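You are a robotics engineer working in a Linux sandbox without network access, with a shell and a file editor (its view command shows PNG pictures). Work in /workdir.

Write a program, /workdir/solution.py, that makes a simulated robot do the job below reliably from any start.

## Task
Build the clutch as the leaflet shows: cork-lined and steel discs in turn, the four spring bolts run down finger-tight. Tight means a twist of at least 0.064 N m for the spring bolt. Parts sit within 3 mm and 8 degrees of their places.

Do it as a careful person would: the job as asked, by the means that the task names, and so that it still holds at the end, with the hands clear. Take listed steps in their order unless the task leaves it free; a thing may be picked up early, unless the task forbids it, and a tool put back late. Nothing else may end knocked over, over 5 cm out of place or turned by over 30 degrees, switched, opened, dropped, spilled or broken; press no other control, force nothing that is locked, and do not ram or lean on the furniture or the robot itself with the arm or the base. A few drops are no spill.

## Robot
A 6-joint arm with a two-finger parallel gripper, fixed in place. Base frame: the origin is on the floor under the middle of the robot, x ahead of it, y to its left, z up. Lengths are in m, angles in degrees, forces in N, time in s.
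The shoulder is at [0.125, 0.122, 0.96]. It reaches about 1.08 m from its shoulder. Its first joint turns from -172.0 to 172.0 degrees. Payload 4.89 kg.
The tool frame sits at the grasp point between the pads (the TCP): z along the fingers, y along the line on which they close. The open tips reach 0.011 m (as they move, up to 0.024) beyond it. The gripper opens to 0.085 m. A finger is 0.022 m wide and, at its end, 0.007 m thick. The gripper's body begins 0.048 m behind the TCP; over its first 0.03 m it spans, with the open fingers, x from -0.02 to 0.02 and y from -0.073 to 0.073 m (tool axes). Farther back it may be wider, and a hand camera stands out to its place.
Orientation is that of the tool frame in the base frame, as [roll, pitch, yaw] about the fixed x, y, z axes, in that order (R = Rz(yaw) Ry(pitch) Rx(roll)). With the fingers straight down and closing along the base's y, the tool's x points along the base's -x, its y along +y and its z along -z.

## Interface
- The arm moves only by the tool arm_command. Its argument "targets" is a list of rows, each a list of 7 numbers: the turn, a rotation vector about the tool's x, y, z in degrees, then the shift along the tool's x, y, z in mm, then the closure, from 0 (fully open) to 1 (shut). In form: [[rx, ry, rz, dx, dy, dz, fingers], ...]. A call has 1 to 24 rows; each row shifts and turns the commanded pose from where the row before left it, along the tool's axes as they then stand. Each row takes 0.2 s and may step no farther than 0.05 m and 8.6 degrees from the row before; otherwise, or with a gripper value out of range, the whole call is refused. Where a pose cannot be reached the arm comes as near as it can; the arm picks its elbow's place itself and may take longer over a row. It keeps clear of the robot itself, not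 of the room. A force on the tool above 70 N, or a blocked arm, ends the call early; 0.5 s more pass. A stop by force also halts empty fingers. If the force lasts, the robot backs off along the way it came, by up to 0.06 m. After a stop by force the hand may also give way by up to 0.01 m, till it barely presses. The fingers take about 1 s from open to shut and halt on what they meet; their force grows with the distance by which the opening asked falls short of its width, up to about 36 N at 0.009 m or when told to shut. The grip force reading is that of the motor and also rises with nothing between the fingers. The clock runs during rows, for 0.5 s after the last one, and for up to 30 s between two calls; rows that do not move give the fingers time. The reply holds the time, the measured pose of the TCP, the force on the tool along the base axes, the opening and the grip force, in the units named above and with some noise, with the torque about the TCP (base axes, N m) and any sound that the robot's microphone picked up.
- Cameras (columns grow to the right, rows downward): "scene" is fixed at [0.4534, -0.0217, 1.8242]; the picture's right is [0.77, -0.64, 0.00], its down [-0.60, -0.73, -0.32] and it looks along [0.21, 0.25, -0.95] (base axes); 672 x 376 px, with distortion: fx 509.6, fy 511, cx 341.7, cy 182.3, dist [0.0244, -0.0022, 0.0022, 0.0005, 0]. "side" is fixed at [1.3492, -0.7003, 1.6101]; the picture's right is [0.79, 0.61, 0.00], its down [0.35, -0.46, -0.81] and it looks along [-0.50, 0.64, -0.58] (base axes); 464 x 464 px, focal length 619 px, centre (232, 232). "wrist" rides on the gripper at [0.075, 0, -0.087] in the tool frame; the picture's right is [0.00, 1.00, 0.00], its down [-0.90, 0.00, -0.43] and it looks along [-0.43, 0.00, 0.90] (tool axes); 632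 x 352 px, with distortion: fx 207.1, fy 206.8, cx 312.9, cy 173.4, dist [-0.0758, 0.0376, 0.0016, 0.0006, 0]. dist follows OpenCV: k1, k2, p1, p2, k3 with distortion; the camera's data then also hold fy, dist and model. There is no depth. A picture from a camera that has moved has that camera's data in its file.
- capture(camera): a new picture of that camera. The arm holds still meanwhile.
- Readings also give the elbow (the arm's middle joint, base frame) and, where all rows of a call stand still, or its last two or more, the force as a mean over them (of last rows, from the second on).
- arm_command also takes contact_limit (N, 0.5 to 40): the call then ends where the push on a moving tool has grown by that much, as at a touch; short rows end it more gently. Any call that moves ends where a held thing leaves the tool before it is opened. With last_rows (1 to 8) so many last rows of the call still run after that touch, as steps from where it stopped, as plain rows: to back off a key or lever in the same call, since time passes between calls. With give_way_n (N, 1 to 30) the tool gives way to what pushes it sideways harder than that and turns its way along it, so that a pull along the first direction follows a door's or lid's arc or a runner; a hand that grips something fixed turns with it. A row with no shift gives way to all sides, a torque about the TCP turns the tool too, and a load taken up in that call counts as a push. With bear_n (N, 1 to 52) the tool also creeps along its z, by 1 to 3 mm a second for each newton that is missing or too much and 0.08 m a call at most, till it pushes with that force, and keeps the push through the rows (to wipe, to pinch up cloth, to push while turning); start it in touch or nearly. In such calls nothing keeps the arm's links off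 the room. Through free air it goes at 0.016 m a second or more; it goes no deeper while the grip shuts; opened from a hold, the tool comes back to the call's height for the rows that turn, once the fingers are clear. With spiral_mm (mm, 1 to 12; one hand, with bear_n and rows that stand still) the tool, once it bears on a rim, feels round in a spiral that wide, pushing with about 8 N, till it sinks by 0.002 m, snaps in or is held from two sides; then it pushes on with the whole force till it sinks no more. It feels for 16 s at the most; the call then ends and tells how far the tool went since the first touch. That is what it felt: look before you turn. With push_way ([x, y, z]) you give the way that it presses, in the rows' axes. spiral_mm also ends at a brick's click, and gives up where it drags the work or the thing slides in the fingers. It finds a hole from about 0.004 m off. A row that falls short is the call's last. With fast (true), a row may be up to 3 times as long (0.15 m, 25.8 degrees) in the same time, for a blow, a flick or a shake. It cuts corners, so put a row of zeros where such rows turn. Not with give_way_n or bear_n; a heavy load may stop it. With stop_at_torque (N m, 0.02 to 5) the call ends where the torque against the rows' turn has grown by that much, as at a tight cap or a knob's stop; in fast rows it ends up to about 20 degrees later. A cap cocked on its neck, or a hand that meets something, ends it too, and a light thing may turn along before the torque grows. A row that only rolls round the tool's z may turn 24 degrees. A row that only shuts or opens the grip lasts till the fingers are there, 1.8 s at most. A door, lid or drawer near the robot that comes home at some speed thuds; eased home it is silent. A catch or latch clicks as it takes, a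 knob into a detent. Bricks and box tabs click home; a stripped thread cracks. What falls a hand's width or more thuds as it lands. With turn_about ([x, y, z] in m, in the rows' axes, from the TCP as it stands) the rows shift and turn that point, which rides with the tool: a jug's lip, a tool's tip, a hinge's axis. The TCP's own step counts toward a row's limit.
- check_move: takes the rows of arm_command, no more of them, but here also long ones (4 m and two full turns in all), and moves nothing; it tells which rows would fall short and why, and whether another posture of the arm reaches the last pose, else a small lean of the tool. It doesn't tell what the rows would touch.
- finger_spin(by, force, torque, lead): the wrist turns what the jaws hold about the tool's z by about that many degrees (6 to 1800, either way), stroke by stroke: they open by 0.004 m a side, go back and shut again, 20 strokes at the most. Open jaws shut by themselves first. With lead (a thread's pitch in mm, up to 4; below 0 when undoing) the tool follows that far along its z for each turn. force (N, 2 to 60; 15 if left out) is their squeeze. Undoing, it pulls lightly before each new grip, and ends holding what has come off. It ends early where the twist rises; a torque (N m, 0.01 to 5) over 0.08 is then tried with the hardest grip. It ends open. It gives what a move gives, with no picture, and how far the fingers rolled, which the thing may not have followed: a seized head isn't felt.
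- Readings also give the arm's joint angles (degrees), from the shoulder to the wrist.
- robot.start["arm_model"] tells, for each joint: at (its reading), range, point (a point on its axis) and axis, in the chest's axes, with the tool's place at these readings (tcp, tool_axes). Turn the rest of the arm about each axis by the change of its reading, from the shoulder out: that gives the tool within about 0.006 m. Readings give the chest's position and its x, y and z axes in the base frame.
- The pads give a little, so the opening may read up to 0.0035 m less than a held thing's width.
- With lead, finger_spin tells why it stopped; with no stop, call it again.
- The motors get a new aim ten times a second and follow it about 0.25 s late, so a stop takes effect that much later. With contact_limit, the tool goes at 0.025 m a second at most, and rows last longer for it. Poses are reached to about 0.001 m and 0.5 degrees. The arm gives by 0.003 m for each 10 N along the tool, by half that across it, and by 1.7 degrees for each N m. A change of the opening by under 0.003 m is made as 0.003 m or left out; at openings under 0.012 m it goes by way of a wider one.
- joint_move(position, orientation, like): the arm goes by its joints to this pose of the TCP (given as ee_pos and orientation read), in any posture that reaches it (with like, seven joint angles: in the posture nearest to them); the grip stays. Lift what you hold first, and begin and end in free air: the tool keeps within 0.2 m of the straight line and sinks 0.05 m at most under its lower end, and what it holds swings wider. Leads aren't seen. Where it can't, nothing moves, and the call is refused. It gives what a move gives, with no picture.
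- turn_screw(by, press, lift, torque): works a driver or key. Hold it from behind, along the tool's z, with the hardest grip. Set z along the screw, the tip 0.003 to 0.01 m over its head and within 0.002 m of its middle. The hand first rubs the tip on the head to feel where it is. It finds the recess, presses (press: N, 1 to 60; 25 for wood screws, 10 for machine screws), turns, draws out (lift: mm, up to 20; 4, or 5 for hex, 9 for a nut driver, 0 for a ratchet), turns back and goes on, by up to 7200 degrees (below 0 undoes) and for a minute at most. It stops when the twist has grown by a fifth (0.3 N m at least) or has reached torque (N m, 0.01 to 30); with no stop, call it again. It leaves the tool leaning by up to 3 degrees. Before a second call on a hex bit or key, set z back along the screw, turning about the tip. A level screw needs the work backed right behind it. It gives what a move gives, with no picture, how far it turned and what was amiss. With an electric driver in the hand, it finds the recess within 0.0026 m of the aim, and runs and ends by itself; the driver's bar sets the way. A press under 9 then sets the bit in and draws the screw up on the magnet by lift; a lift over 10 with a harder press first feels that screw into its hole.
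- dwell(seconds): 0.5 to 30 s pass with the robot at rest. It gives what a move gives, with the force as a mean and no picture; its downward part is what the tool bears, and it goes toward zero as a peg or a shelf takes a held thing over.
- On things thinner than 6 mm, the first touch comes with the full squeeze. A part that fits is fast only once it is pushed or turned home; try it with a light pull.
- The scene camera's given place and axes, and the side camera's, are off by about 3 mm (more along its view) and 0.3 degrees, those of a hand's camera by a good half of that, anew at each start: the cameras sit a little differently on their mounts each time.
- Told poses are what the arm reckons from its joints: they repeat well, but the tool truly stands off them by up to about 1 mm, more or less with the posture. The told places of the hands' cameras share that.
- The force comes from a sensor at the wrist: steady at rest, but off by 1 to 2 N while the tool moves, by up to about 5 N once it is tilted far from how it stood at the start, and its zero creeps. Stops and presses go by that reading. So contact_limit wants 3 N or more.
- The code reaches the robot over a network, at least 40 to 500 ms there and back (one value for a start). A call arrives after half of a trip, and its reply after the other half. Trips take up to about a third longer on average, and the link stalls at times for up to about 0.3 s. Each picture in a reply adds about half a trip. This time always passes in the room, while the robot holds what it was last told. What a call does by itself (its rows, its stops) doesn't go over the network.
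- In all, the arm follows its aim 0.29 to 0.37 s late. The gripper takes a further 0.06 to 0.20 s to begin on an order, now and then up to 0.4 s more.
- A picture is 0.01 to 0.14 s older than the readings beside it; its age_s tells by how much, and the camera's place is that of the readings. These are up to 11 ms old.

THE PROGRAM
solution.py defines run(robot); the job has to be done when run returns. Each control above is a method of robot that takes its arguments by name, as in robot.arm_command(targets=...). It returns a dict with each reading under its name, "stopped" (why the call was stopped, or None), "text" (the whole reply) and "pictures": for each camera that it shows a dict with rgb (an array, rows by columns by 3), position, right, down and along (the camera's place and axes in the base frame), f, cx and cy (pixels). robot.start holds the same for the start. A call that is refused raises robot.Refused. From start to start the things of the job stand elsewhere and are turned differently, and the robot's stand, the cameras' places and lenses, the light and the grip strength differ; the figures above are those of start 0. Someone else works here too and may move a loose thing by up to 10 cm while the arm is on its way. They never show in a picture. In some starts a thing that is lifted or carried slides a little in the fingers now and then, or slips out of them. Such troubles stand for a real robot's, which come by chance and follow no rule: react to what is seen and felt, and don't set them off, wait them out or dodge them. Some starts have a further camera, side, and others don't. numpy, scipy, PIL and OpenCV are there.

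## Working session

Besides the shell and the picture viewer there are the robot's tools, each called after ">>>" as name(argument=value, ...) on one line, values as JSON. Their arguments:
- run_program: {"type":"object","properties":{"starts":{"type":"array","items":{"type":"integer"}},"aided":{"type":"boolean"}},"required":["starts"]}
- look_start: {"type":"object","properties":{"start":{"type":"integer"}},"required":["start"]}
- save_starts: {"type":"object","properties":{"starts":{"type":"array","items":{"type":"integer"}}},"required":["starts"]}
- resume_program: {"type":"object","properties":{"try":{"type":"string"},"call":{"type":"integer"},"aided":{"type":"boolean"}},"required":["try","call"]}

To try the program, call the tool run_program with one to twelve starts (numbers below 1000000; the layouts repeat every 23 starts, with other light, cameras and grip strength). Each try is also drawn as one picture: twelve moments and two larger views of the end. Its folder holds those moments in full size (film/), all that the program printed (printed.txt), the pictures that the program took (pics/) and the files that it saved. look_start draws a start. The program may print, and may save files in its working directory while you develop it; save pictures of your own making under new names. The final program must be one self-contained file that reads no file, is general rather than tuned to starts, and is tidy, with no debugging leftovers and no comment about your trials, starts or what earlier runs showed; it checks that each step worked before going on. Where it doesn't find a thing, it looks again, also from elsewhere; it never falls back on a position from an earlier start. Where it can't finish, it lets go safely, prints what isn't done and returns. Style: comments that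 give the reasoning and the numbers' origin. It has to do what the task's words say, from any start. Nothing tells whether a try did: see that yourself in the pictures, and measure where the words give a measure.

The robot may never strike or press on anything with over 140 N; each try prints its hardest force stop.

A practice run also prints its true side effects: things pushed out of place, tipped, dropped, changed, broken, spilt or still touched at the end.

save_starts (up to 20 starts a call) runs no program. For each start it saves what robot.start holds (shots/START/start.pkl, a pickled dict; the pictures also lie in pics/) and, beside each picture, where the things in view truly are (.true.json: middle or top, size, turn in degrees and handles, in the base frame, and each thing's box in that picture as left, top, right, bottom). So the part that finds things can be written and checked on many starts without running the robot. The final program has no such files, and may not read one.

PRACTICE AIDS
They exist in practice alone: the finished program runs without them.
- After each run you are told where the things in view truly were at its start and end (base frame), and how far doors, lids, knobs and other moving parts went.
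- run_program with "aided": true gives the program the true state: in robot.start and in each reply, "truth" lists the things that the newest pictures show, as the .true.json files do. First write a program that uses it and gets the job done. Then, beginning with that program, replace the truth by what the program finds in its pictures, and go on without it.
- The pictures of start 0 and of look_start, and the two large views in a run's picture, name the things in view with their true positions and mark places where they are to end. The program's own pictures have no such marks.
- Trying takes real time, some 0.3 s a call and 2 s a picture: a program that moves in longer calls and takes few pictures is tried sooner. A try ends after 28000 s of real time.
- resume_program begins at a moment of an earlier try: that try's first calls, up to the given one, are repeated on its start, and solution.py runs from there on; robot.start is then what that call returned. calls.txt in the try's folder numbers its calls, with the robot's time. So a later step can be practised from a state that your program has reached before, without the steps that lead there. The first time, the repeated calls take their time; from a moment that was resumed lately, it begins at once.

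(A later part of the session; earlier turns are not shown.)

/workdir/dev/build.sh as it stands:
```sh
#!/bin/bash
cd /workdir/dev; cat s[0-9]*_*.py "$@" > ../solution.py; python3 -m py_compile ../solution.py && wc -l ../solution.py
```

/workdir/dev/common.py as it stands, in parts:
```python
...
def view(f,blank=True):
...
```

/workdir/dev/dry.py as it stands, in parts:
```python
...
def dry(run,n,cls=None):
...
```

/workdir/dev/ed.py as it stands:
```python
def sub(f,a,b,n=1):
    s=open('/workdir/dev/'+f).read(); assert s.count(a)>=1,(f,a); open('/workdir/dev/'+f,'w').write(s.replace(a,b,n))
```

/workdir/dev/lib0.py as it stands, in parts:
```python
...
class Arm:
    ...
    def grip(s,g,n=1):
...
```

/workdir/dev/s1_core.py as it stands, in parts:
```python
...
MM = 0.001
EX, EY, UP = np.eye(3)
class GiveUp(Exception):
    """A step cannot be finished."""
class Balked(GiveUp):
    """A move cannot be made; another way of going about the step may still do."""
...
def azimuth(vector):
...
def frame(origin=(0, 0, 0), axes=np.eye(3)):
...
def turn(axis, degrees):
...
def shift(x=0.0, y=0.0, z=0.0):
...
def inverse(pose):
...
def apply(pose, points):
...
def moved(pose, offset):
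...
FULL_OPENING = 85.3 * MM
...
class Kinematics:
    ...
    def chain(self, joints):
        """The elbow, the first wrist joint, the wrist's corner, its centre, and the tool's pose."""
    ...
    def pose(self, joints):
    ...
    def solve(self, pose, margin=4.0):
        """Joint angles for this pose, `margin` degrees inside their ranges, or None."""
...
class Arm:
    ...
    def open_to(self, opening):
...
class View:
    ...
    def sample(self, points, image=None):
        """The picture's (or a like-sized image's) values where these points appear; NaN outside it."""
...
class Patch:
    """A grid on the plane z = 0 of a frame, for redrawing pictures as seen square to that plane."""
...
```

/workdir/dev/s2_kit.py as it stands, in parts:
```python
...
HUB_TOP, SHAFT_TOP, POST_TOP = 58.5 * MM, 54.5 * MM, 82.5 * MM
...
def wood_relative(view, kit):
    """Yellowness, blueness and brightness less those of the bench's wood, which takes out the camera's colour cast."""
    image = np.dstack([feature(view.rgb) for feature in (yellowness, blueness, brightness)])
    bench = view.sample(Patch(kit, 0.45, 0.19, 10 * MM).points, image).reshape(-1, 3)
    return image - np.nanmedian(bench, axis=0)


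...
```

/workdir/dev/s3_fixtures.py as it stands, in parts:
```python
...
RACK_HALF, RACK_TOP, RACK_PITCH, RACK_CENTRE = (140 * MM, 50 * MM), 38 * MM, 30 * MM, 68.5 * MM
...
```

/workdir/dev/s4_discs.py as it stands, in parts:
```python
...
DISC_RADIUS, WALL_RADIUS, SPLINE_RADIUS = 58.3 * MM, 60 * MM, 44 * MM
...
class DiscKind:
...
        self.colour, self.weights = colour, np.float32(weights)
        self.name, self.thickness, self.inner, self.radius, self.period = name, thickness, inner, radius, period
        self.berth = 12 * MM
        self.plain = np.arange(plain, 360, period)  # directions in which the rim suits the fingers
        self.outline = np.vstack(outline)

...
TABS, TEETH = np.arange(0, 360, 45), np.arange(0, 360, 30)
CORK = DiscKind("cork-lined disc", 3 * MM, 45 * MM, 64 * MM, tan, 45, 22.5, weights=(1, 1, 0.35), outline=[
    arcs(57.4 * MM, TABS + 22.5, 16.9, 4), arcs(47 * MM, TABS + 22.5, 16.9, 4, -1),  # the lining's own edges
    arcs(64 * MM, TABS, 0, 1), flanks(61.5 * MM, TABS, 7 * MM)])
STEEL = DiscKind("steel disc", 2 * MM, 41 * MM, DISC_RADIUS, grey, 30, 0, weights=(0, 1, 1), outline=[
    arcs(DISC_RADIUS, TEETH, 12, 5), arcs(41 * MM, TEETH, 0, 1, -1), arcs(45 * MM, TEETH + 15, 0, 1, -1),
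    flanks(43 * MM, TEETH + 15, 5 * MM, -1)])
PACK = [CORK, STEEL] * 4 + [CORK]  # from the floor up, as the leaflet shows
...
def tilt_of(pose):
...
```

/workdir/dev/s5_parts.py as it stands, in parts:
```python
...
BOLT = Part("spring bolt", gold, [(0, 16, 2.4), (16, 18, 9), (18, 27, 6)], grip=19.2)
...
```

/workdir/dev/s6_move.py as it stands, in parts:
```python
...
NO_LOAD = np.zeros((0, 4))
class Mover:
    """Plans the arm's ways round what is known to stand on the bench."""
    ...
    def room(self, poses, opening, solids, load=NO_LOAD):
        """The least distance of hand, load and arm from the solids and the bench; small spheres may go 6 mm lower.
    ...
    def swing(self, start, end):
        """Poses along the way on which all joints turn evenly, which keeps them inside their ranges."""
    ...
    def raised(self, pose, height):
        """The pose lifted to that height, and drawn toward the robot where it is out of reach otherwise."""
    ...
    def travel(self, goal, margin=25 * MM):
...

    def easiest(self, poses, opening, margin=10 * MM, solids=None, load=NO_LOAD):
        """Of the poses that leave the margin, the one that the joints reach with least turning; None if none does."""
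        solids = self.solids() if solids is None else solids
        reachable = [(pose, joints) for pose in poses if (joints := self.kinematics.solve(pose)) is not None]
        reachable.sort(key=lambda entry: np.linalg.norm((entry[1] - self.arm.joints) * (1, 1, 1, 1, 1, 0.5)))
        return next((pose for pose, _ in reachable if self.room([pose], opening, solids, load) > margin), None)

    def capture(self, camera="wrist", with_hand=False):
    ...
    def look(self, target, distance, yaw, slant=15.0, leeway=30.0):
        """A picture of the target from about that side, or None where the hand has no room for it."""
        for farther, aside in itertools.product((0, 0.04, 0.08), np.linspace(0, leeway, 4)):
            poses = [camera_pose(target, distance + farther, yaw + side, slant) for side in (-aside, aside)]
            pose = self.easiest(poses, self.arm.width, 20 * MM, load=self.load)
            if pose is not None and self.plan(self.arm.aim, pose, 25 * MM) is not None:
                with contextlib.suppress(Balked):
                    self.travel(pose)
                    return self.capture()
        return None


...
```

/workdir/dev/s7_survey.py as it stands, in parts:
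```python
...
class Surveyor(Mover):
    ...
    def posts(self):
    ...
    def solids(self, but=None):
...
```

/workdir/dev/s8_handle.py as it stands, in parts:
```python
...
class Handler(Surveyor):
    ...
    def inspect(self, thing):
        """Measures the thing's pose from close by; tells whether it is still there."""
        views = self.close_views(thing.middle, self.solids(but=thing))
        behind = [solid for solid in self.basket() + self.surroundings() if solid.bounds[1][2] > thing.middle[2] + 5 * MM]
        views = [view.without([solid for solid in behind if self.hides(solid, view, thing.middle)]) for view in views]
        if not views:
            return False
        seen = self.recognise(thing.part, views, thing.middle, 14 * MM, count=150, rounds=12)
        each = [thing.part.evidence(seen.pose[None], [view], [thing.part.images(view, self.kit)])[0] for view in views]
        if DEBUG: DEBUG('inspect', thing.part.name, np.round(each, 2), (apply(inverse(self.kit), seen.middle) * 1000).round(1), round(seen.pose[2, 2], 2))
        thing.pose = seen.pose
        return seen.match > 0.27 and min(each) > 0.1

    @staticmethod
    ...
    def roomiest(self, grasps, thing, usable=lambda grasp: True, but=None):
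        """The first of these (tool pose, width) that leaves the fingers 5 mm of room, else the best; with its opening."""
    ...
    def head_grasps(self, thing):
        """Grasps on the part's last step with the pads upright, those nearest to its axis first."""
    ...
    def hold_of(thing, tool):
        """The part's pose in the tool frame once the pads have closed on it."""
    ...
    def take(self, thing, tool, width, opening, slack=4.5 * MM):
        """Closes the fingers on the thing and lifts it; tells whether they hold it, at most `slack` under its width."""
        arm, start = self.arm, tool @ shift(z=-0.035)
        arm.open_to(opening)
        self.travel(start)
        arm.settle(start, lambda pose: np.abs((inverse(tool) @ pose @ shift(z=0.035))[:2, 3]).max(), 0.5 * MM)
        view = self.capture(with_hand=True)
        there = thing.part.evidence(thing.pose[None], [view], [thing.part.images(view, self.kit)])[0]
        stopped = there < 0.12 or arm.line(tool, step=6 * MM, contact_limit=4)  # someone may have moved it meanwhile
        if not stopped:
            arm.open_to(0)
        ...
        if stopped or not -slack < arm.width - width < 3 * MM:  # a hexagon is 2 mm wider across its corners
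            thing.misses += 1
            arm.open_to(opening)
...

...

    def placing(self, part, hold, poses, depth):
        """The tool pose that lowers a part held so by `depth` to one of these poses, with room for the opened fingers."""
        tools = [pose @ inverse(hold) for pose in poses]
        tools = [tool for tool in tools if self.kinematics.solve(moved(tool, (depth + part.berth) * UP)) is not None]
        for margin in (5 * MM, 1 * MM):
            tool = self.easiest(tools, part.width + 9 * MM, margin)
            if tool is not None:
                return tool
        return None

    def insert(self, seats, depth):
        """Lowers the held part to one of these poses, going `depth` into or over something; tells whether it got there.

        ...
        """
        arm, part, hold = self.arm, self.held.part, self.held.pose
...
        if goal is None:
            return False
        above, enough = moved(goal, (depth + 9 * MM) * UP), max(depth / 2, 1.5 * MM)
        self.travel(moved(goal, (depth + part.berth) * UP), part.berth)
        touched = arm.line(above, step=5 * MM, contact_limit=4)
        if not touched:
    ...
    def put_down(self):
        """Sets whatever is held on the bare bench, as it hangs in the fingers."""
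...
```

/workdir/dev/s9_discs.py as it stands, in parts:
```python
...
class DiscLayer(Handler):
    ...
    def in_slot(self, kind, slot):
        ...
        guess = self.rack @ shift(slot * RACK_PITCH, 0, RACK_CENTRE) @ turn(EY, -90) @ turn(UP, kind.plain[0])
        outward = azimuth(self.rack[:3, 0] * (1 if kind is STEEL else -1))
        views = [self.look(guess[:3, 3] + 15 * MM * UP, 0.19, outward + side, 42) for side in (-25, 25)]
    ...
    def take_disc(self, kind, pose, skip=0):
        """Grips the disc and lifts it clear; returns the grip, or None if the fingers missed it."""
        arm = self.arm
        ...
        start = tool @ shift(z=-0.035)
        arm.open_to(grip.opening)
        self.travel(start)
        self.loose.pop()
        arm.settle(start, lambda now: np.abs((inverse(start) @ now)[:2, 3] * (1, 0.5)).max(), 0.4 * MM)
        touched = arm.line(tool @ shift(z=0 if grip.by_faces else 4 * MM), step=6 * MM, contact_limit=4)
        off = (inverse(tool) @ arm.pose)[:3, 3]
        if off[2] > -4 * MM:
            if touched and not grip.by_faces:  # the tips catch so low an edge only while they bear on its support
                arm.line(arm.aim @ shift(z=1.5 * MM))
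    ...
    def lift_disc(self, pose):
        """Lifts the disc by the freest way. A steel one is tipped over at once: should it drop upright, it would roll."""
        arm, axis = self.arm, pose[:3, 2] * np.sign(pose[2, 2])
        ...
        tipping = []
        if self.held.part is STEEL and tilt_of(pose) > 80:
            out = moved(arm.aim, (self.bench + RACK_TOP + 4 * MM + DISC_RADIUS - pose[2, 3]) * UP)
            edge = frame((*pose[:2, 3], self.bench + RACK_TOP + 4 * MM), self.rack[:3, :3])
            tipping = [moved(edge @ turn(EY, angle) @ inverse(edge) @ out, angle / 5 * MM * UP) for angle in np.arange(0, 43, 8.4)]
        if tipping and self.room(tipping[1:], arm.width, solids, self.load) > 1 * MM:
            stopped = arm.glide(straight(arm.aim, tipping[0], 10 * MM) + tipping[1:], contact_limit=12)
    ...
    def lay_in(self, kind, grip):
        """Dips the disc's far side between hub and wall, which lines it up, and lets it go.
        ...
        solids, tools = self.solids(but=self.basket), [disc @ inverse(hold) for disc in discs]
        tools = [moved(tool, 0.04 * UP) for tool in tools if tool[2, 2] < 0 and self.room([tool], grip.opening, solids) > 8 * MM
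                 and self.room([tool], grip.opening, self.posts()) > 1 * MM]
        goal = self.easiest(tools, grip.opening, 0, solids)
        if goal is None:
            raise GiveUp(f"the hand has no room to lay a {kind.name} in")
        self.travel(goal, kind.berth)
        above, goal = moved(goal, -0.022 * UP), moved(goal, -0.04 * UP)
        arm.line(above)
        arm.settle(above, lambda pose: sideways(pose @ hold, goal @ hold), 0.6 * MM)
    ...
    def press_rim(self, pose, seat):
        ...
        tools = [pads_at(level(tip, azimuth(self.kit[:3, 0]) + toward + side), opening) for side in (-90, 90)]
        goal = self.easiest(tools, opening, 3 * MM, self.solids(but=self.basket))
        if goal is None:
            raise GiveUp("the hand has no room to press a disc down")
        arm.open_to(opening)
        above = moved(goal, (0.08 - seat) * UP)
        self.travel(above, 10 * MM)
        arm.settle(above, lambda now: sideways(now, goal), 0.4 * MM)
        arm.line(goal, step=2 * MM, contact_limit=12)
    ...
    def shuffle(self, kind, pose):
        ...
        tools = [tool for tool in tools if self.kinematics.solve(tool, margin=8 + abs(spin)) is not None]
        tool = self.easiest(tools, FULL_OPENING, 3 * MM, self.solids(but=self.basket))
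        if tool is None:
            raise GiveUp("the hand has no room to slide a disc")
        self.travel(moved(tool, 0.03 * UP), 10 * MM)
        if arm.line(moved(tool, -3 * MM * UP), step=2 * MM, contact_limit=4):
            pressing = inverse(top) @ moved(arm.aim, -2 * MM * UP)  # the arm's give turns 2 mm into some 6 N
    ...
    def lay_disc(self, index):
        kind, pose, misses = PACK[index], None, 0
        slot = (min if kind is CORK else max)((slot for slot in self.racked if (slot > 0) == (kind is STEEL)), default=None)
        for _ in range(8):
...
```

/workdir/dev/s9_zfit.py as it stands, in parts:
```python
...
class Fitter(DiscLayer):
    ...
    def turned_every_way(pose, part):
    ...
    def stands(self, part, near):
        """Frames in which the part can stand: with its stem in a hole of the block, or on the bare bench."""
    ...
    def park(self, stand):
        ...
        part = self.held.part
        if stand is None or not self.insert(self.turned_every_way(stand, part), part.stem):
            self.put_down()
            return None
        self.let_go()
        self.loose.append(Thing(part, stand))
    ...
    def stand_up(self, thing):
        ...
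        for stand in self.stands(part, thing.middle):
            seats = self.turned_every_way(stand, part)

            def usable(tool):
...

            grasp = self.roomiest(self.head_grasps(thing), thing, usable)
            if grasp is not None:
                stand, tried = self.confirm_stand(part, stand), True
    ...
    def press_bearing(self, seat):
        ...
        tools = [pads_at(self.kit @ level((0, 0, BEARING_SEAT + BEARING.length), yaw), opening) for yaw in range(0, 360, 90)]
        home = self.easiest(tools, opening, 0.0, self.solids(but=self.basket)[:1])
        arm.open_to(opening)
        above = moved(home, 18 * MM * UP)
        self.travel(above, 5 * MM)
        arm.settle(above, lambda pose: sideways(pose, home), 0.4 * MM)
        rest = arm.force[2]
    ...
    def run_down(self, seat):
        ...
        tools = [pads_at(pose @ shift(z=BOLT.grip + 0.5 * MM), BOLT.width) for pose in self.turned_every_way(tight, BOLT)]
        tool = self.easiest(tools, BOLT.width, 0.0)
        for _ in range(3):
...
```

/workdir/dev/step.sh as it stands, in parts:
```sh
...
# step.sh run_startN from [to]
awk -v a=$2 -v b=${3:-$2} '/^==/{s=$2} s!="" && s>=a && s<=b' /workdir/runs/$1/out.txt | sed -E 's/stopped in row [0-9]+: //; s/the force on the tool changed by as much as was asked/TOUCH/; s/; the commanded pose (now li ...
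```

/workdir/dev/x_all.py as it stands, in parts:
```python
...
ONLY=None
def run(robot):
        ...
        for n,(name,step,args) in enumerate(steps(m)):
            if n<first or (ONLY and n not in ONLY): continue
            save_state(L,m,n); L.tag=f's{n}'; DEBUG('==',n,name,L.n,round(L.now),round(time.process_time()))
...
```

```bash
cd /workdir/dev; python3 - <<'E'
from ed import sub
sub('s2_kit.py','''    bench = view.sample(Patch(kit, 0.45, 0.19, 10 * MM).points, image).reshape(-1, 3)
    return image - np.nanmedian(bench, axis=0)
''','''    for middle in (0, 0.3):  # the bench's front part, else its back part
        bench = view.sample(Patch(kit @ shift(y=middle), 0.45, 0.19, 10 * MM).points, image).reshape(-1, 3)
        if np.isfinite(bench[:, 0]).sum() > 30:
            return image - np.nanmedian(bench, axis=0)
    return image * np.float32("nan")
''')
sub('s9_discs.py','''        """Lifts the disc by the freest way. A steel one is tipped over at once: should it drop upright, it would roll."""''','''        """Lifts the disc by the freest way. Out of its slot it is tipped over at once: dropped upright, it would roll."""''')
sub('s9_discs.py','''        if self.held.part is STEEL and tilt_of(pose) > 80:
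            out = moved(arm.aim, (self.bench + RACK_TOP + 4 * MM + DISC_RADIUS - pose[2, 3]) * UP)
            edge = frame((*pose[:2, 3], self.bench + RACK_TOP + 4 * MM), self.rack[:3, :3])
            tipping = [moved(edge @ turn(EY, angle) @ inverse(edge) @ out, angle / 5 * MM * UP) for angle in np.arange(0, 43, 8.4)]
''','''        if tilt_of(pose) > 80:
            kind = self.held.part
            out = moved(arm.aim, (self.bench + RACK_TOP + 3 * MM + kind.radius - pose[2, 3]) * UP)
            edge = frame((*pose[:2, 3], self.bench + RACK_TOP + 3 * MM), self.rack[:3, :3])
            tipping = [moved(edge @ turn(EY * kind.rack_end, angle) @ inverse(edge) @ out, angle / 5 * MM * UP)
                       for angle in np.arange(0, 34, 8.4)]
''')
sub('s9_discs.py',"outward = azimuth(self.rack[:3, 0] * (1 if kind is STEEL else -1))","outward = azimuth(self.rack[:3, 0] * kind.rack_end)")
sub('s9_discs.py',"slot = (min if kind is CORK else max)((slot for slot in self.racked if (slot > 0) == (kind is STEEL)), default=None)","slot = max((slot for slot in self.racked if (slot > 0) == (kind is STEEL)), key=abs, default=None)")
sub('s4_discs.py','''    def __init__(self, name, thickness, inner, radius, colour, period, plain, outline, weights):
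        self.colour, self.weights = colour, np.float32(weights)
''','''    """Its tabs or teeth repeat every `period` degrees; `rack_end` is the end of the rack, along x, at which it stands."""

    def __init__(self, name, thickness, inner, radius, colour, period, plain, rack_end, weights, outline):
        self.colour, self.weights, self.rack_end = colour, np.float32(weights), rack_end
''')
sub('s4_discs.py',"tan, 45, 22.5, weights","tan, 45, 22.5, rack_end=-1, weights")
sub('s4_discs.py',"grey, 30, 0, weights","grey, 30, 0, rack_end=1, weights")
sub('x_all.py',"if n<first or (ONLY and n not in ONLY): continue","if n<first or (ONLY and n>=first+ONLY): continue")
E
sed -i 's/^ONLY=.*/ONLY=1/' x_all.py; ./build.sh x_base.py x_all.py; python3 t_dry.py 044_start57 043_start52 043_start43 044_start54 | cut -c1-400; for r in 043_start37 043_start51 043_start50 044_start62; do echo $r $(python3 calls.py ../runs/$r | cut -c1-130); done
```

```text
2174 ../solution.py
044_start57 [(56, 42, 213, -63, 0), (56, 37, 103, -20, 0), (56, 42, 212, -67, 0), (56, 37, 103, -19, 0), (56, 42, 216, -71, 0), (56, 37, 103, -18, 0), (56, 42, 216, -73, 0), (56, 37, 104, -18, 0), (56, 42, 124, -75, 0)]
043_start52 [(90, 48, 219, -26, 0), (56, 18, 120, -20, 0), (90, 48, 223, -32, 0), (56, 18, 119, -20, 0), (56, 48, 313, -56, 0), (56, 18, 118, -20, 0), 'the arm find', (56, 18, 118, -20, 0), 'the arm find']
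043_start43 [(56, 29, 217, -72, 0), (56, 24, 103, -24, 0), (56, 29, 216, -81, 0), (56, 24, 104, -24, 0), (56, 29, 216, -87, 0), (56, 24, 103, -24, 0), (56, 29, 216, -92, 0), (56, 24, 103, -23, 0), (56, 29, 125, -95, 0)]
044_start54 [(56, 65, 210, -30, 0), (56, 33, 103, -23, 0), (56, 38, 211, -79, 0), (56, 33, 103, -23, 0), (56, 38, 212, -85, 0), (56, 33, 104, -22, 0), (56, 38, 212, -89, 0), (56, 33, 103, -21, 0), (56, 38, 127, -93, 0)]
043_start37 0 ['49']; 1 ['80']; 2 ['109']; 3 ['153']; 4 ['171']; 5 ['205']; 6 ['226']; 7 ['244']; 8 ['263']; 9 ['281']; 10 ['305']; 11 ['344']
043_start51 0 ['47']; 1 ['78']; 2 ['108']; 3 ['137']; 4 ['157']; 5 ['194']; 6 ['222']; 7 ['240']; 8 ['260']; 9 ['278']; 10 ['302']; 11 ['342']
043_start50 0 ['47']; 1 ['77']; 2 ['117']; 3 ['145']; 4 ['164']; 5 ['183']; 6 ['202']; 7 ['237']; 8 ['257']; 9 ['276']; 10 ['300']; 11 ['336']
044_start62 0 ['49']; 1 ['93']; 2 ['115']; 3 ['144']; 4 ['163']; 5 ['186']; 6 ['204']; 7 ['222']; 8 ['240']; 9 ['258']; 10 ['280']; 11 ['319']
```

```bash
cd /workdir/dev; sed -i 's/np.arange(0, 34, 8.4)/np.arange(0, 26, 8.4)/' s9_discs.py; python3 t_dry.py 043_start52 038_start25 038_start29 | cut -c1-400;  sed -i 's/np.arange(0, 26, 8.4)/np.arange(0, 17, 8.4)/' s9_discs.py; python3 t_dry.py 043_start52 038_start25 038_start29 043_start43 044_start54| cut -c1-400
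```

```text
UNREACHABLE
UNREACHABLE
043_start52 [(73, 48, 217, -19, 0), (73, 35, 116, -53, 0), (73, 48, 216, -30, 0), (73, 35, 116, -51, 0), (73, 48, 220, -39, 0), (73, 35, 116, -50, 0), 'the arm find', (73, 35, 145, -48, 0), (73, 48, 124, -55, 0)]
038_start25 [(73, 51, 219, -36, 0), (73, 18, 119, -26, 0), (73, 51, 218, -42, 0), (73, 18, 119, -26, 0), (73, 51, 218, -47, 0), (73, 18, 118, -25, 0), (73, 51, 218, -51, 0), (73, 18, 118, -24, 0), (73, 51, 124, -54, 0)]
038_start29 [(73, 48, 218, -19, 0), (73, 35, 116, -52, 0), (73, 48, 216, -29, 0), (73, 35, 116, -50, 0), (73, 48, 220, -39, 0), (73, 35, 116, -49, 0), 'the arm find', (73, 35, 145, -47, 0), (73, 48, 124, -54, 0)]
043_start43 [(73, 29, 221, -60, 0), (73, 24, 120, -37, 0), (73, 29, 221, -64, 0), (73, 24, 116, -36, 0), (73, 29, 220, -68, 0), (73, 24, 115, -36, 0), (73, 29, 220, -70, 0), (73, 24, 115, -35, 0), (73, 29, 128, -72, 0)]
044_start54 [(73, 38, 220, -55, 0), (73, 33, 121, -37, 0), (73, 38, 220, -59, 0), (73, 33, 115, -36, 0), (73, 38, 221, -63, 0), (73, 33, 115, -35, 0), (73, 38, 220, -67, 0), (73, 33, 115, -34, 0), (73, 38, 129, -69, 0)]Traceback (most recent call last):
  File "/workdir/dev/t_dry.py", line 14, in <module>
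    for r in sys.argv[1:]: test(r)
                           ~~~~^^^
  File "/workdir/dev/t_dry.py", line 7, in test
    g=m.take_disc(kind,P); t=R.t; k=len(R.trace); tl=round(tilt_of(R.pose@m.held.pose)); hold=m.held.pose; j0=m.arm.joints
  File "/workdir/dev/s9_discs.py", line 100, in take_disc
    self.travel(start)
    ~~~~~~~~~~~^^^^^^^
  File "/workdir/dev/s6_move.py", line 116, in travel
    raise Balked("the arm finds no way to a pose that it needs")
common.Balked: the arm finds no way to a pose that it needs
```

```bash
cd /workdir/dev; cat > t_x.py <<'E'
from dry import *
R,m=dry('043_start52',0)
for i,kind in enumerate(PACK[:7]):
    slot=(min if kind is CORK else max)(s for s in m.racked if (s>0)==(kind is STEEL)); m.racked.remove(slot)
    P=m.rack@shift(slot*RACK_PITCH,0,RACK_CENTRE)@turn(EY,-90)@turn(UP,kind.plain[0]); R.grip=kind.thickness
    g=m.take_disc(kind,P); j0=m.arm.joints
    if i==6:
        def plan(start,goal,margin):
            print('ends',m.kinematics.solve(start).round(),m.kinematics.solve(goal).round(),[m.room([p],m.arm.width,m.solids(),m.load) for p in(start,goal)],apply(inverse(m.kit),goal[:3,3]))
            for h in np.arange(min(start[2,3],goal[2,3]),m.bench+.6,.06):
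                a,b=m.raised(start,h),m.raised(goal,h); w=m.swing(a,b)
                print(round(h-m.bench,2),[round(m.room([p],m.arm.width,m.solids(),m.load)*1000) for p in [a]+w][::2],m.kinematics.solve(b).round())
            return Mover.plan(m,start,goal,margin)
        m.plan=plan
    m.lay_in(kind,g); print(i,j0.round(),m.arm.joints.round()); R.grip=0
    m.arm.open_to(FULL_OPENING); m.look(apply(m.kit,(0,0,HUB_TOP)),.16,azimuth(-m.kit[:3,1]),0)
E
python3 t_x.py 2>&1 | cut -c1-220 | head -20
```

```text
0 [ -2.  53.  43.  84. 102.  44.] [-69.  46.  78.  54.  48. 104.]
1 [-37.  16. 109. 128.  73.   9.] [-77.  32. 104.  73.  35. -67.]
2 [ -3.  49.  51.  89. 102.  43.] [-69.  46.  78.  54.  48. 104.]
3 [-34.  17. 108. 128.  74.  12.] [-77.  32. 104.  73.  35. -67.]
4 [ -5.  45.  58.  92. 103.  41.] [-69.  46.  78.  54.  48. 104.]
5 [-31.  19. 105. 129.  74.  15.] [-77.  32. 104.  73.  35. -67.]
ends [ -7.  41.  64.  95. 103.  39.] [-20.  61.  50.  41. 131.  76.] [np.float64(0.006231958492595983), np.float64(0.01465033199759675)] [-0.0607  0.0251  0.1219]
0.12 [6, -8, -10, -5, -6, 15] [-20.  61.  50.  41. 131.  76.]
0.18 [16, -7, 9, 17, 25, 50] [-20.  58.  47.  35. 131.  76.]
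0.24 [24, -2, 50, 50, 50, -1000] [-20.  55.  43.  28. 131.  76.]
0.3 [49, 37, 50, 50, 50, -1000] [-20.  54.  35.  20. 131.  76.]
0.36 [50, 50, 50, 50, -1000, -1000] [-20.  56.  24.  10. 131.  76.]
0.42 [50, 50, 50, 50, -1000, -1000] [-20.  54.  18.   2. 131.  76.]
0.48 [50, 50, 50, -1000, -1000, -1000] [-20.  51.  14.  -4. 131.  77.]
0.54 [50, 50, 50, -1000, -1000, -1000] [-20.  43.  20.  -7. 131.  77.]
Traceback (most recent call last):
  File "/workdir/dev/t_x.py", line 15, in <module>
    m.lay_in(kind,g); print(i,j0.round(),m.arm.joints.round()); R.grip=0
    ~~~~~~~~^^^^^^^^
  File "/workdir/dev/s9_discs.py", line 156, in lay_in
```

```bash
cd /workdir/dev; python3 - <<'E'
from ed import sub
sub('s9_discs.py','''            tipping = [moved(edge @ turn(EY * kind.rack_end, angle) @ inverse(edge) @ out, angle / 5 * MM * UP)
                       for angle in np.arange(0, 17, 8.4)]
''','''            tipping = [moved(edge @ turn(EY * kind.rack_end, angle) @ inverse(edge) @ out, angle / 5 * MM * UP)
                       for angle in np.arange(0, 43 if kind is STEEL else 17, 8.4)]  # its tabs soon stop a cork disc that leans
''')
sub('s6_move.py','''    def easiest(self, poses, opening, margin=10 * MM, solids=None, load=NO_LOAD):
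        """Of the poses that leave the margin, the one that the joints reach with least turning; None if none does."""
''','''    def by_ease(self, poses, opening, margin=10 * MM, solids=None, load=NO_LOAD):
        """The poses that leave the margin, first those that the joints reach with least turning."""
''')
sub('s6_move.py','''        return next((pose for pose, _ in reachable if self.room([pose], opening, solids, load) > margin), None)
''','''        return (pose for pose, _ in reachable if self.room([pose], opening, solids, load) > margin)

    def travel_above(self, poses, height, margin):
        """Goes to that height above the first of these poses to which there is a way, and returns that pose."""
        for pose in poses:
            above = moved(pose, height * UP)
            if self.plan(self.arm.aim, above, margin) is not None:
                with contextlib.suppress(Balked):
                    self.travel(above, margin)
                    return pose
        raise Balked("the hand has no room where it is needed")
''')
sub('s6_move.py','''            pose = self.easiest(poses, self.arm.width, 20 * MM, load=self.load)
            if pose is not None and self.plan(self.arm.aim, pose, 25 * MM) is not None:
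                with contextlib.suppress(Balked):
                    self.travel(pose)
                    return self.capture()
''','''            with contextlib.suppress(Balked):
                self.travel_above(self.by_ease(poses, self.arm.width, 20 * MM, load=self.load), 0, 25 * MM)
                return self.capture()
''')
sub('s8_handle.py','''        for margin in (5 * MM, 1 * MM):
            tool = self.easiest(tools, part.width + 9 * MM, margin)
            if tool is not None:
                return tool
        return None
''','''        return itertools.chain(*(self.by_ease(tools, part.width + 9 * MM, margin) for margin in (5 * MM, 1 * MM)))

    def can_place(self, thing, tool, poses, depth):
        return next(self.placings(thing.part, self.hold_of(thing, tool), poses, depth), None) is not None
''')
sub('s8_handle.py','''    def placing(self, part, hold, poses, depth):
        """The tool pose that lowers a part held so by `depth` to one of these poses, with room for the opened fingers."""''','''    def placings(self, part, hold, poses, depth):
        """The tool poses that lower a part held so by `depth` to one of these poses, with room for the opened fingers."""''')
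sub('s8_handle.py','''        goal = self.placing(part, hold, seats, depth)
        if goal is None:
            return False
        above, enough = moved(goal, (depth + 9 * MM) * UP), max(depth / 2, 1.5 * MM)
        self.travel(moved(goal, (depth + part.berth) * UP), part.berth)
''','''        goal = self.travel_above(self.placings(part, hold, seats, depth), depth + part.berth, part.berth)
        above, enough = moved(goal, (depth + 9 * MM) * UP), max(depth / 2, 1.5 * MM)
''')
sub('s9_zfit.py','''            seats = self.turned_every_way(stand, part)

            def usable(tool):
                return self.placing(part, self.hold_of(thing, tool), seats, part.stem) is not None

            grasp = self.roomiest(self.head_grasps(thing), thing, usable)
''','''            seats = self.turned_every_way(stand, part)
            grasp = self.roomiest(self.head_grasps(thing), thing, lambda tool: self.can_place(thing, tool, seats, part.stem))
''')
sub('s9_zfit.py','''            return False

        def usable(tool):
            return self.placing(part, self.hold_of(thing, tool), seats, depth) is not None

        grasp = self.roomiest(self.head_grasps(thing), thing, usable)
''','''            return False
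        grasp = self.roomiest(self.head_grasps(thing), thing, lambda tool: self.can_place(thing, tool, seats, depth))
''')
sub('s9_zfit.py','''        home = self.easiest(tools, opening, 0.0, self.solids(but=self.basket)[:1])
        arm.open_to(opening)
        above = moved(home, 18 * MM * UP)
        self.travel(above, 5 * MM)
''','''        arm.open_to(opening)
        home = self.travel_above(self.by_ease(tools, opening, 0.0, []), 18 * MM, 5 * MM)
        above = moved(home, 18 * MM * UP)
''')
sub('s9_zfit.py',"tool = self.easiest(tools, BOLT.width, 0.0)","tool = next(self.by_ease(tools, BOLT.width, 0.0), moved(arm.aim, -proud * UP))")
sub('s9_discs.py','''        tools = [moved(tool, 0.04 * UP) for tool in tools if tool[2, 2] < 0 and self.room([tool], grip.opening, solids) > 8 * MM
                 and self.room([tool], grip.opening, self.posts()) > 1 * MM]
        goal = self.easiest(tools, grip.opening, 0, solids)
        if goal is None:
            raise GiveUp(f"the hand has no room to lay a {kind.name} in")
        self.travel(goal, kind.berth)
        above, goal = moved(goal, -0.022 * UP), moved(goal, -0.04 * UP)
''','''        tools = [tool for tool in tools if tool[2, 2] < 0 and self.room([tool], grip.opening, self.posts()) > 1 * MM]
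        goal = self.travel_above(self.by_ease(tools, grip.opening, 8 * MM, solids), 0.04, kind.berth)
        above = moved(goal, 0.018 * UP)
''')
sub('s9_discs.py','''        goal = self.easiest(tools, opening, 3 * MM, self.solids(but=self.basket))
        if goal is None:
            raise GiveUp("the hand has no room to press a disc down")
        arm.open_to(opening)
        above = moved(goal, (0.08 - seat) * UP)
        self.travel(above, 10 * MM)
''','''        arm.open_to(opening)
        goal = self.travel_above(self.by_ease(tools, opening, 3 * MM, self.solids(but=self.basket)), 0.08 - seat, 10 * MM)
        above = moved(goal, (0.08 - seat) * UP)
''')
sub('s9_discs.py','''        tool = self.easiest(tools, FULL_OPENING, 3 * MM, self.solids(but=self.basket))
        if tool is None:
            raise GiveUp("the hand has no room to slide a disc")
        self.travel(moved(tool, 0.03 * UP), 10 * MM)
''','''        tool = self.travel_above(self.by_ease(tools, FULL_OPENING, 3 * MM, self.solids(but=self.basket)), 0.03, 10 * MM)
''')
sub('s9_discs.py','''        arm.open_to(grip.opening)
        self.travel(start)
        self.loose.pop()
''','''        arm.open_to(grip.opening)
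        try:
            self.travel(start)
        except Balked:
            return None
        finally:
            self.loose.pop()
''')
sub('s9_discs.py',"returns the grip, or None if the fingers missed it.","returns the grip, or None if the fingers did not get it.")
sub('s9_zfit.py','''        if stand is None or not self.insert(self.turned_every_way(stand, part), part.stem):
            self.put_down()
            return None
''','''        if stand is None or not self.insert(self.turned_every_way(stand, part), part.stem):
            self.put_down()
            return None
''')
E
grep -n "easiest\|placing(" s[0-9]*.py; python3 t_dry.py 043_start52 038_start25 038_start29 043_start43 044_start54 2>&1| cut -c1-400; ./build.sh x_base.py x_all.py
```

```text
043_start52 [(73, 48, 217, -19, 0), (48, 18, 119, -20, 0), (73, 48, 216, -30, 0), (48, 18, 118, -20, 0), (73, 48, 220, -39, 0), (48, 18, 117, -20, 0), (73, 48, 219, -47, 0), (48, 18, 117, -20, 0), (73, 129, 137, -19, 0)]
038_start25 [(73, 51, 219, -36, 0), (48, 18, 118, -17, 0), (73, 51, 218, -42, 0), (48, 18, 117, -18, 0), (73, 51, 218, -47, 0), (48, 18, 116, -18, 0), (73, 51, 218, -51, 0), (48, 18, 115, -18, 0), (73, 51, 124, -54, 0)]
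038_start29 [(73, 48, 218, -19, 0), (48, 35, 116, -23, 0), (73, 48, 216, -29, 0), (48, 18, 118, -17, 0), (73, 48, 220, -39, 0), (48, 18, 118, -18, 0), (73, 48, 219, -47, 0), (48, 18, 117, -18, 0), (73, 129, 137, -18, 0)]
043_start43 [(73, 29, 221, -60, 0), (48, 24, 103, -22, 0), (73, 29, 221, -64, 0), (48, 24, 103, -22, 0), (73, 29, 220, -68, 0), (48, 24, 103, -22, 0), (73, 29, 220, -70, 0), (48, 24, 104, -22, 0), (73, 29, 128, -72, 0)]
044_start54 [(73, 38, 220, -55, 0), (48, 33, 103, -21, 0), (73, 38, 220, -59, 0), (48, 33, 103, -21, 0), (73, 38, 221, -63, 0), (48, 33, 104, -21, 0), (73, 38, 220, -67, 0), (48, 33, 104, -21, 0), (73, 38, 129, -69, 0)]
2163 ../solution.py
```

```bash
cd /workdir/dev; python3 - <<'E'
from ed import sub
sub('s6_move.py','''        for pose in poses:
            above = moved(pose, height * UP)
            if self.plan(self.arm.aim, above, margin) is not None:
                with contextlib.suppress(Balked):
                    self.travel(above, margin)
                    return pose
''','''        within_reach = (pose for pose in poses if self.plan(self.arm.aim, moved(pose, height * UP), margin) is not None)
        for pose in itertools.islice(within_reach, 2):
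            with contextlib.suppress(Balked):
                self.travel(moved(pose, height * UP), margin)
                return pose
''')
E
./build.sh x_base.py x_all.py
```

```text
2162 ../solution.py
```

>>> resume_program(try="044_start57", call=258, aided=true)

```text
start 57: the program ran to its end; ended at 616 s after 25 calls; force stops 0; side effects: none; picture: runs/046_start57/film.png
truly, at the start (base frame, m): cork-lined disc middle [0.357, 0.499, 0.819], turned 45.0 degrees; steel disc middle [0.463, 0.392, 0.818], turned 135.0 degrees; cork-lined disc middle [0.378, 0.477, 0.819], turned 45.0 degrees; steel disc middle [0.484, 0.371, 0.818], turned 135.0 degrees; cork-lined disc middle [0.4, 0.456, 0.819], turned 45.0 degrees; steel disc middle [0.506, 0.35, 0.818], turned 135.0 degrees; cork-lined disc middle [0.421, 0.435, 0.819], turned 45.0 degrees; steel disc middle [0.527, 0.329, 0.818], turned -45.0 degrees; cork-lined disc middle [0.442, 0.414, 0.819], turned 45.0 degrees; push piece middle [0.737, 0.286, 0.76], turned 159.0 degrees; release bearing middle [0.926, -0.094, 0.754], turned 51.0 degrees; pressure plate middle [0.821, 0.164, 0.76], turned -124.0 degrees; clutch spring middle [0.881, 0.054, 0.763], turned 141.0 degrees; clutch spring middle [1.045, 0.034, 0.763], turned -71.0 degrees; clutch spring middle [0.793, 0.029, 0.763], turned -129.0 degrees; clutch spring middle [0.839, 0.005, 0.763], turned 9.0 degrees
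truly, at the end (base frame, m): steel disc middle [0.647, 0.237, 0.804], turned 105.0 degrees; cork-lined disc middle [0.647, 0.236, 0.791], turned 90.0 degrees; cork-lined disc middle [0.647, 0.237, 0.796], turned 90.0 degrees; cork-lined disc middle [0.647, 0.236, 0.801], turned 90.0 degrees; cork-lined disc middle [0.647, 0.236, 0.806], turned 90.0 degrees; push piece middle [0.737, 0.286, 0.76], turned 159.0 degrees; release bearing middle [0.926, -0.094, 0.754], turned 51.0 degrees; pressure plate middle [0.821, 0.164, 0.76], turned -124.0 degrees; clutch spring middle [0.881, 0.054, 0.763], turned 141.0 degrees; clutch spring middle [1.045, 0.034, 0.763], turned -71.0 degrees; clutch spring middle [0.793, 0.029, 0.763], turned -129.0 degrees; clutch spring middle [0.839, 0.005, 0.763], turned 9.0 degrees; spring bolt middle [0.909, 0.104, 0.76], turned 20.0 degrees; spring bolt middle [0.67, 0.037, 0.76], turned -119.0 degrees; spring bolt middle [1.009, 0.009, 0.76], turned 161.0 degrees; spring bolt middle [0.884, -0.144, 0.76], turned -47.0 degrees
```

>>> resume_program(try="043_start37", call=109, aided=true)

```text
start 37: the program ran to its end; ended at 328 s after 49 calls; force stops 0; side effects: none; picture: runs/047_start37/film.png
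truly, at the start (base frame, m): cork-lined disc middle [0.357, 0.499, 0.819], turned 45.0 degrees; steel disc middle [0.463, 0.392, 0.818], turned 135.0 degrees; cork-lined disc middle [0.378, 0.477, 0.819], turned 45.0 degrees; steel disc middle [0.484, 0.371, 0.818], turned 135.0 degrees; cork-lined disc middle [0.4, 0.456, 0.819], turned 45.0 degrees; steel disc middle [0.506, 0.35, 0.818], turned 135.0 degrees; cork-lined disc middle [0.421, 0.435, 0.819], turned 45.0 degrees; steel disc middle [0.527, 0.329, 0.818], turned -45.0 degrees; cork-lined disc middle [0.442, 0.414, 0.819], turned 45.0 degrees; push piece middle [0.751, 0.257, 0.765], turned 136.0 degrees; release bearing middle [0.769, 0.126, 0.754], turned 25.0 degrees; pressure plate middle [0.972, 0.143, 0.76], turned 153.0 degrees; clutch spring middle [0.951, -0.024, 0.763], turned -103.0 degrees; clutch spring middle [0.487, 0.198, 0.763], turned 102.0 degrees; clutch spring middle [0.929, -0.065, 0.763], turned -128.0 degrees; clutch spring middle [0.576, 0.109, 0.763], turned -131.0 degrees
truly, at the end (base frame, m):
```

>>> resume_program(try="043_start51", call=157, aided=true)

```text
start 51: the program ran to its end; ended at 436 s after 37 calls; force stops 0; side effects: none; picture: runs/048_start51/film.png
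truly, at the start (base frame, m): cork-lined disc middle [0.392, 0.605, 0.819], turned 45.0 degrees; steel disc middle [0.499, 0.498, 0.818], turned 135.0 degrees; cork-lined disc middle [0.414, 0.583, 0.819], turned 45.0 degrees; steel disc middle [0.52, 0.477, 0.818], turned 135.0 degrees; cork-lined disc middle [0.435, 0.562, 0.819], turned 45.0 degrees; steel disc middle [0.541, 0.456, 0.818], turned 135.0 degrees; cork-lined disc middle [0.456, 0.541, 0.819], turned 45.0 degrees; steel disc middle [0.562, 0.435, 0.818], turned -45.0 degrees; cork-lined disc middle [0.477, 0.52, 0.819], turned 45.0 degrees; push piece middle [0.865, 0.275, 0.765], turned -136.0 degrees; release bearing middle [0.73, 0.451, 0.754], turned -164.0 degrees; pressure plate middle [0.824, 0.174, 0.76], turned 135.0 degrees; clutch spring middle [0.864, -0.062, 0.763], turned -16.0 degrees; clutch spring middle [0.581, 0.237, 0.763], turned 117.0 degrees; clutch spring middle [1.048, 0.172, 0.763], turned 56.0 degrees; clutch spring middle [0.664, 0.16, 0.763], turned 75.0 degrees
truly, at the end (base frame, m):
```

```bash
cd /workdir/dev; for d in ../runs/04[678]_*; do echo "# $d"; grep -v "ring\|wedge" $d/out.txt | sed -E 's/stopped in row [0-9]+: //; s/ +/ /g' | cut -c1-120 | head -22; done
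```

```text
# ../runs/046_start57
== 8 disc 9 of the pack (cork-lined disc) 0 564 1
rack 0 0.31 [ 0.3 -0.1 -0.4 -0. 0. 0.1]
take True -1.0 0.0032 [-0.2 0.2 -0.1]
dip 158 1.6
see True [ 0.8 -0. 56. ] 0 -180
 T [ 1. -0.1 56.7] 0 135
DONE 615 4
# ../runs/047_start37
== 2 disc 3 of the pack (cork-lined disc) 0 221 1
rack -3 0.29 [-0.2 -0.4 -1.1 0.2 -0.1 0.2]
take True -1.0 0.0032 [-0.2 -0.1 -0.1]
LOST
see False
 T [ 0.3 0.6 36.2] 0 135
rack -3 0.29 [-0. -0. -0.3 0.4 -0.3 2.4]
take True -1.0 0.0032 [-0.1 -0.1 -0.5]
dip 158 4.5
see False [-0.3 0.4 56.6] 15 -19
press -19 1.4
see True [ 0.3 0.5 41. ] 0 -180
DONE 328 9
# ../runs/048_start51
== 4 disc 5 of the pack (cork-lined disc) 0 349 1
rack -2 0.33 [ 0.4 0.3 -0.2 -0.2 0.1 -0.3]
take True -1.0 0.0031 [-0.4 -0. -0.4]
LOST
see False
rack -2 0.33 [ 0. -0. -0.1 -0.1 0. 1.4]
take True -1.0 0.0031 [-0.4 0.2 -0.9]
dip 158 2.3
see True [ 0.5 0.4 46. ] 0 -180
DONE 436 7
```

```bash
cd /workdir/dev; cat x_all.py; cat build.sh final.sh; cat sum.sh stops.sh; ls
```

```text
class X(Fitter):
    def note(m,tag):
        L=m.robot
        if not L.truth: return
        K=inverse(m.kit)
        def show(t): return (apply(K,t['centre'])*1000).round(1),t['tilt'],round(t['yaw']-azimuth(m.kit[:3,0]))
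        if tag=='hold':
            if L.at!=L.now: m.capture()
            P=m.arm.pose@m.held.pose; mid=m.held.part.middle(P); t=[t for t in L.truth if m.held.part.name in t['name']]
            if t:
                t=min(t,key=lambda t:np.linalg.norm(t['centre']-mid)); DEBUG('   T',(m.arm.pose[:3,:3].T@(t['centre']-mid)*1000).round(1),t['tilt'],'model tilt',round(tilt_of(P)))
        else:
            t=[t for t in L.truth if (tag.name if tag else m.kind.name) in t['name'] and np.hypot(*apply(K,t['centre'])[:2])<.06]
            if t: DEBUG('   T',*([*show(max(t,key=lambda t:t['centre'][2]))] if not tag else [show(x)[:2] for x in t]))
ONLY=1
def run(robot):
    global DEBUG
    import traceback,time
    out=open('out.txt','w',buffering=1); DEBUG=lambda *a: print(*a,file=out)
    np.set_printoptions(suppress=True,precision=2)
    try:
        L,m,a,first=begin(robot,X)
        for n,(name,step,args) in enumerate(steps(m)):
            if n<first or (ONLY and n>=first+ONLY): continue
            save_state(L,m,n); L.tag=f's{n}'; DEBUG('==',n,name,L.n,round(L.now),round(time.process_time()))
            if n<9: m.kind=PACK[n]
            step(*args)
        m.look(apply(m.kit,(0,0,.08)),.17,azimuth(-m.kit[:3,1]),40); DEBUG('DONE',round(L.now),round(time.process_time()))
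    except Exception as e: DEBUG('END',repr(e),'' if isinstance(e,GiveUp) else traceback.format_exc()[-900:])
#!/bin/bash
cd /workdir/dev; cat s[0-9]*_*.py "$@" > ../solution.py; python3 -m py_compile ../solution.py && wc -l ../solution.py
#!/bin/bash
cd /workdir/dev; cat s[0-9]*_*.py | grep -v -E '^\s*if DEBUG|^DEBUG = None' > ../solution.py; python3 -m py_compile ../solution.py && wc -l ../solution.py; grep -n "DEBUG\|self.note" ../solution.py
#!/bin/bash
# one line per start: how it ended, with the troubles met
for d in /workdir/runs/$1*; do echo "## $(basename $d): $(grep -E '^==' $d/out.txt | tail -1 | cut -c1-30) | $(grep -E '^(END|DONE)' $d/out.txt | cut -c1-150) | lost at: $(awk '/^==/{s=$2} /^LOST/{printf s" "}' $d/out.txt) press $(grep -c '^press ' $d/out.txt) shuffle $(grep -c '^shuffle' $d/out.txt) spiral $(grep -c '^ spiral' $d/out.txt)"; done
#!/bin/bash
# kinds of stops other than touches
for d in /workdir/runs/$1*; do grep -n "stopped" $d/calls.log | grep -v "changed by as much as\|twist at the wrist\|sank and bears\|left the tool" | sed -E 's/\{.*joint angles: (\[[^]]*\]).*chest axes: [^;]*;/\1/' | cut -c1-230 | sed "s/^/$(basename $d) /" | head -${2:-4}; done
build.sh
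calls.py
cam.py
common.py
dry.py
ed.py
final.sh
jj.py
kin.py
kl.py
lib0.py
m1.py
m2.py
m3.py
m4.py
m5.py
out.sh
s1_core.py
s2_kit.py
s3_fixtures.py
s4_discs.py
s5_parts.py
s6_move.py
s7_survey.py
s8_handle.py
s9_discs.py
s9_zfit.py
s9_zrun.py
seeds.py
show.py
step.sh
stops.sh
sum.sh
t_a.py
t_cal.py
t_cand.py
t_col.py
t_col2.py
t_dims.py
t_dry.py
t_dry2.py
t_fit.py
t_fix.py
t_kin.py
t_leaf.py
t_parts.py
t_rack.py
t_ring.py
t_seat.py
t_where.py
t_x.py
truth.py
x_all.py
x_base.py
x_close.py
x_disc.py
x_drop.py
x_r1.py
x_small.py
x_survey.py
x_t.py
```

```bash
cd /workdir/dev; sed -i 's/^ONLY=.*/ONLY=None/' x_all.py; ./final.sh; cat s9_zrun.py
```

```text
2048 ../solution.py


# ---------------------------------------------------------------- the job

def steps(fitter):
    """The leaflet's steps, each with its name. The bolts are run down crosswise."""
    plan = [(f"disc {index + 1} of the pack ({kind.name})", fitter.lay_disc, (index,)) for index, kind in enumerate(PACK)]
    plan += [("the push piece", fitter.fit, (PUSH_PIECE, (0, 0), PIECE_SEAT, PUSH_PIECE.stem)),
             ("the release bearing", fitter.fit, (BEARING, (0, 0), BEARING_SEAT + 7.5 * MM, 4 * MM, fitter.press_bearing)),
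             ("the pressure plate", fitter.fit, (PLATE, (0, 0), PLATE_SEAT, POST_TOP - PLATE_SEAT))]
    plan += [(f"spring {n + 1}", fitter.fit, (SPRING, post, SPRING_SEAT, POST_TOP - SPRING_SEAT)) for n, post in enumerate(POSTS)]
    plan += [(f"spring bolt {n + 1}", fitter.fit, (BOLT, post, BOLT_START, 3 * MM, fitter.run_down))
             for n, post in enumerate(POSTS[[0, 2, 1, 3]])]
    return plan


def run(robot):
    fitter = Fitter(robot)
    remaining = steps(fitter)
    try:
        fitter.survey()
        while remaining:
            _, step, arguments = remaining[0]
            step(*arguments)
            remaining.pop(0)
        print("The clutch is built and its four bolts are tight.")
    except (GiveUp, robot.Refused) as trouble:
        print(f"Stopped, because {trouble}. Not done: {', '.join(name for name, _, _ in remaining)}.")
    fitter.withdraw()
```

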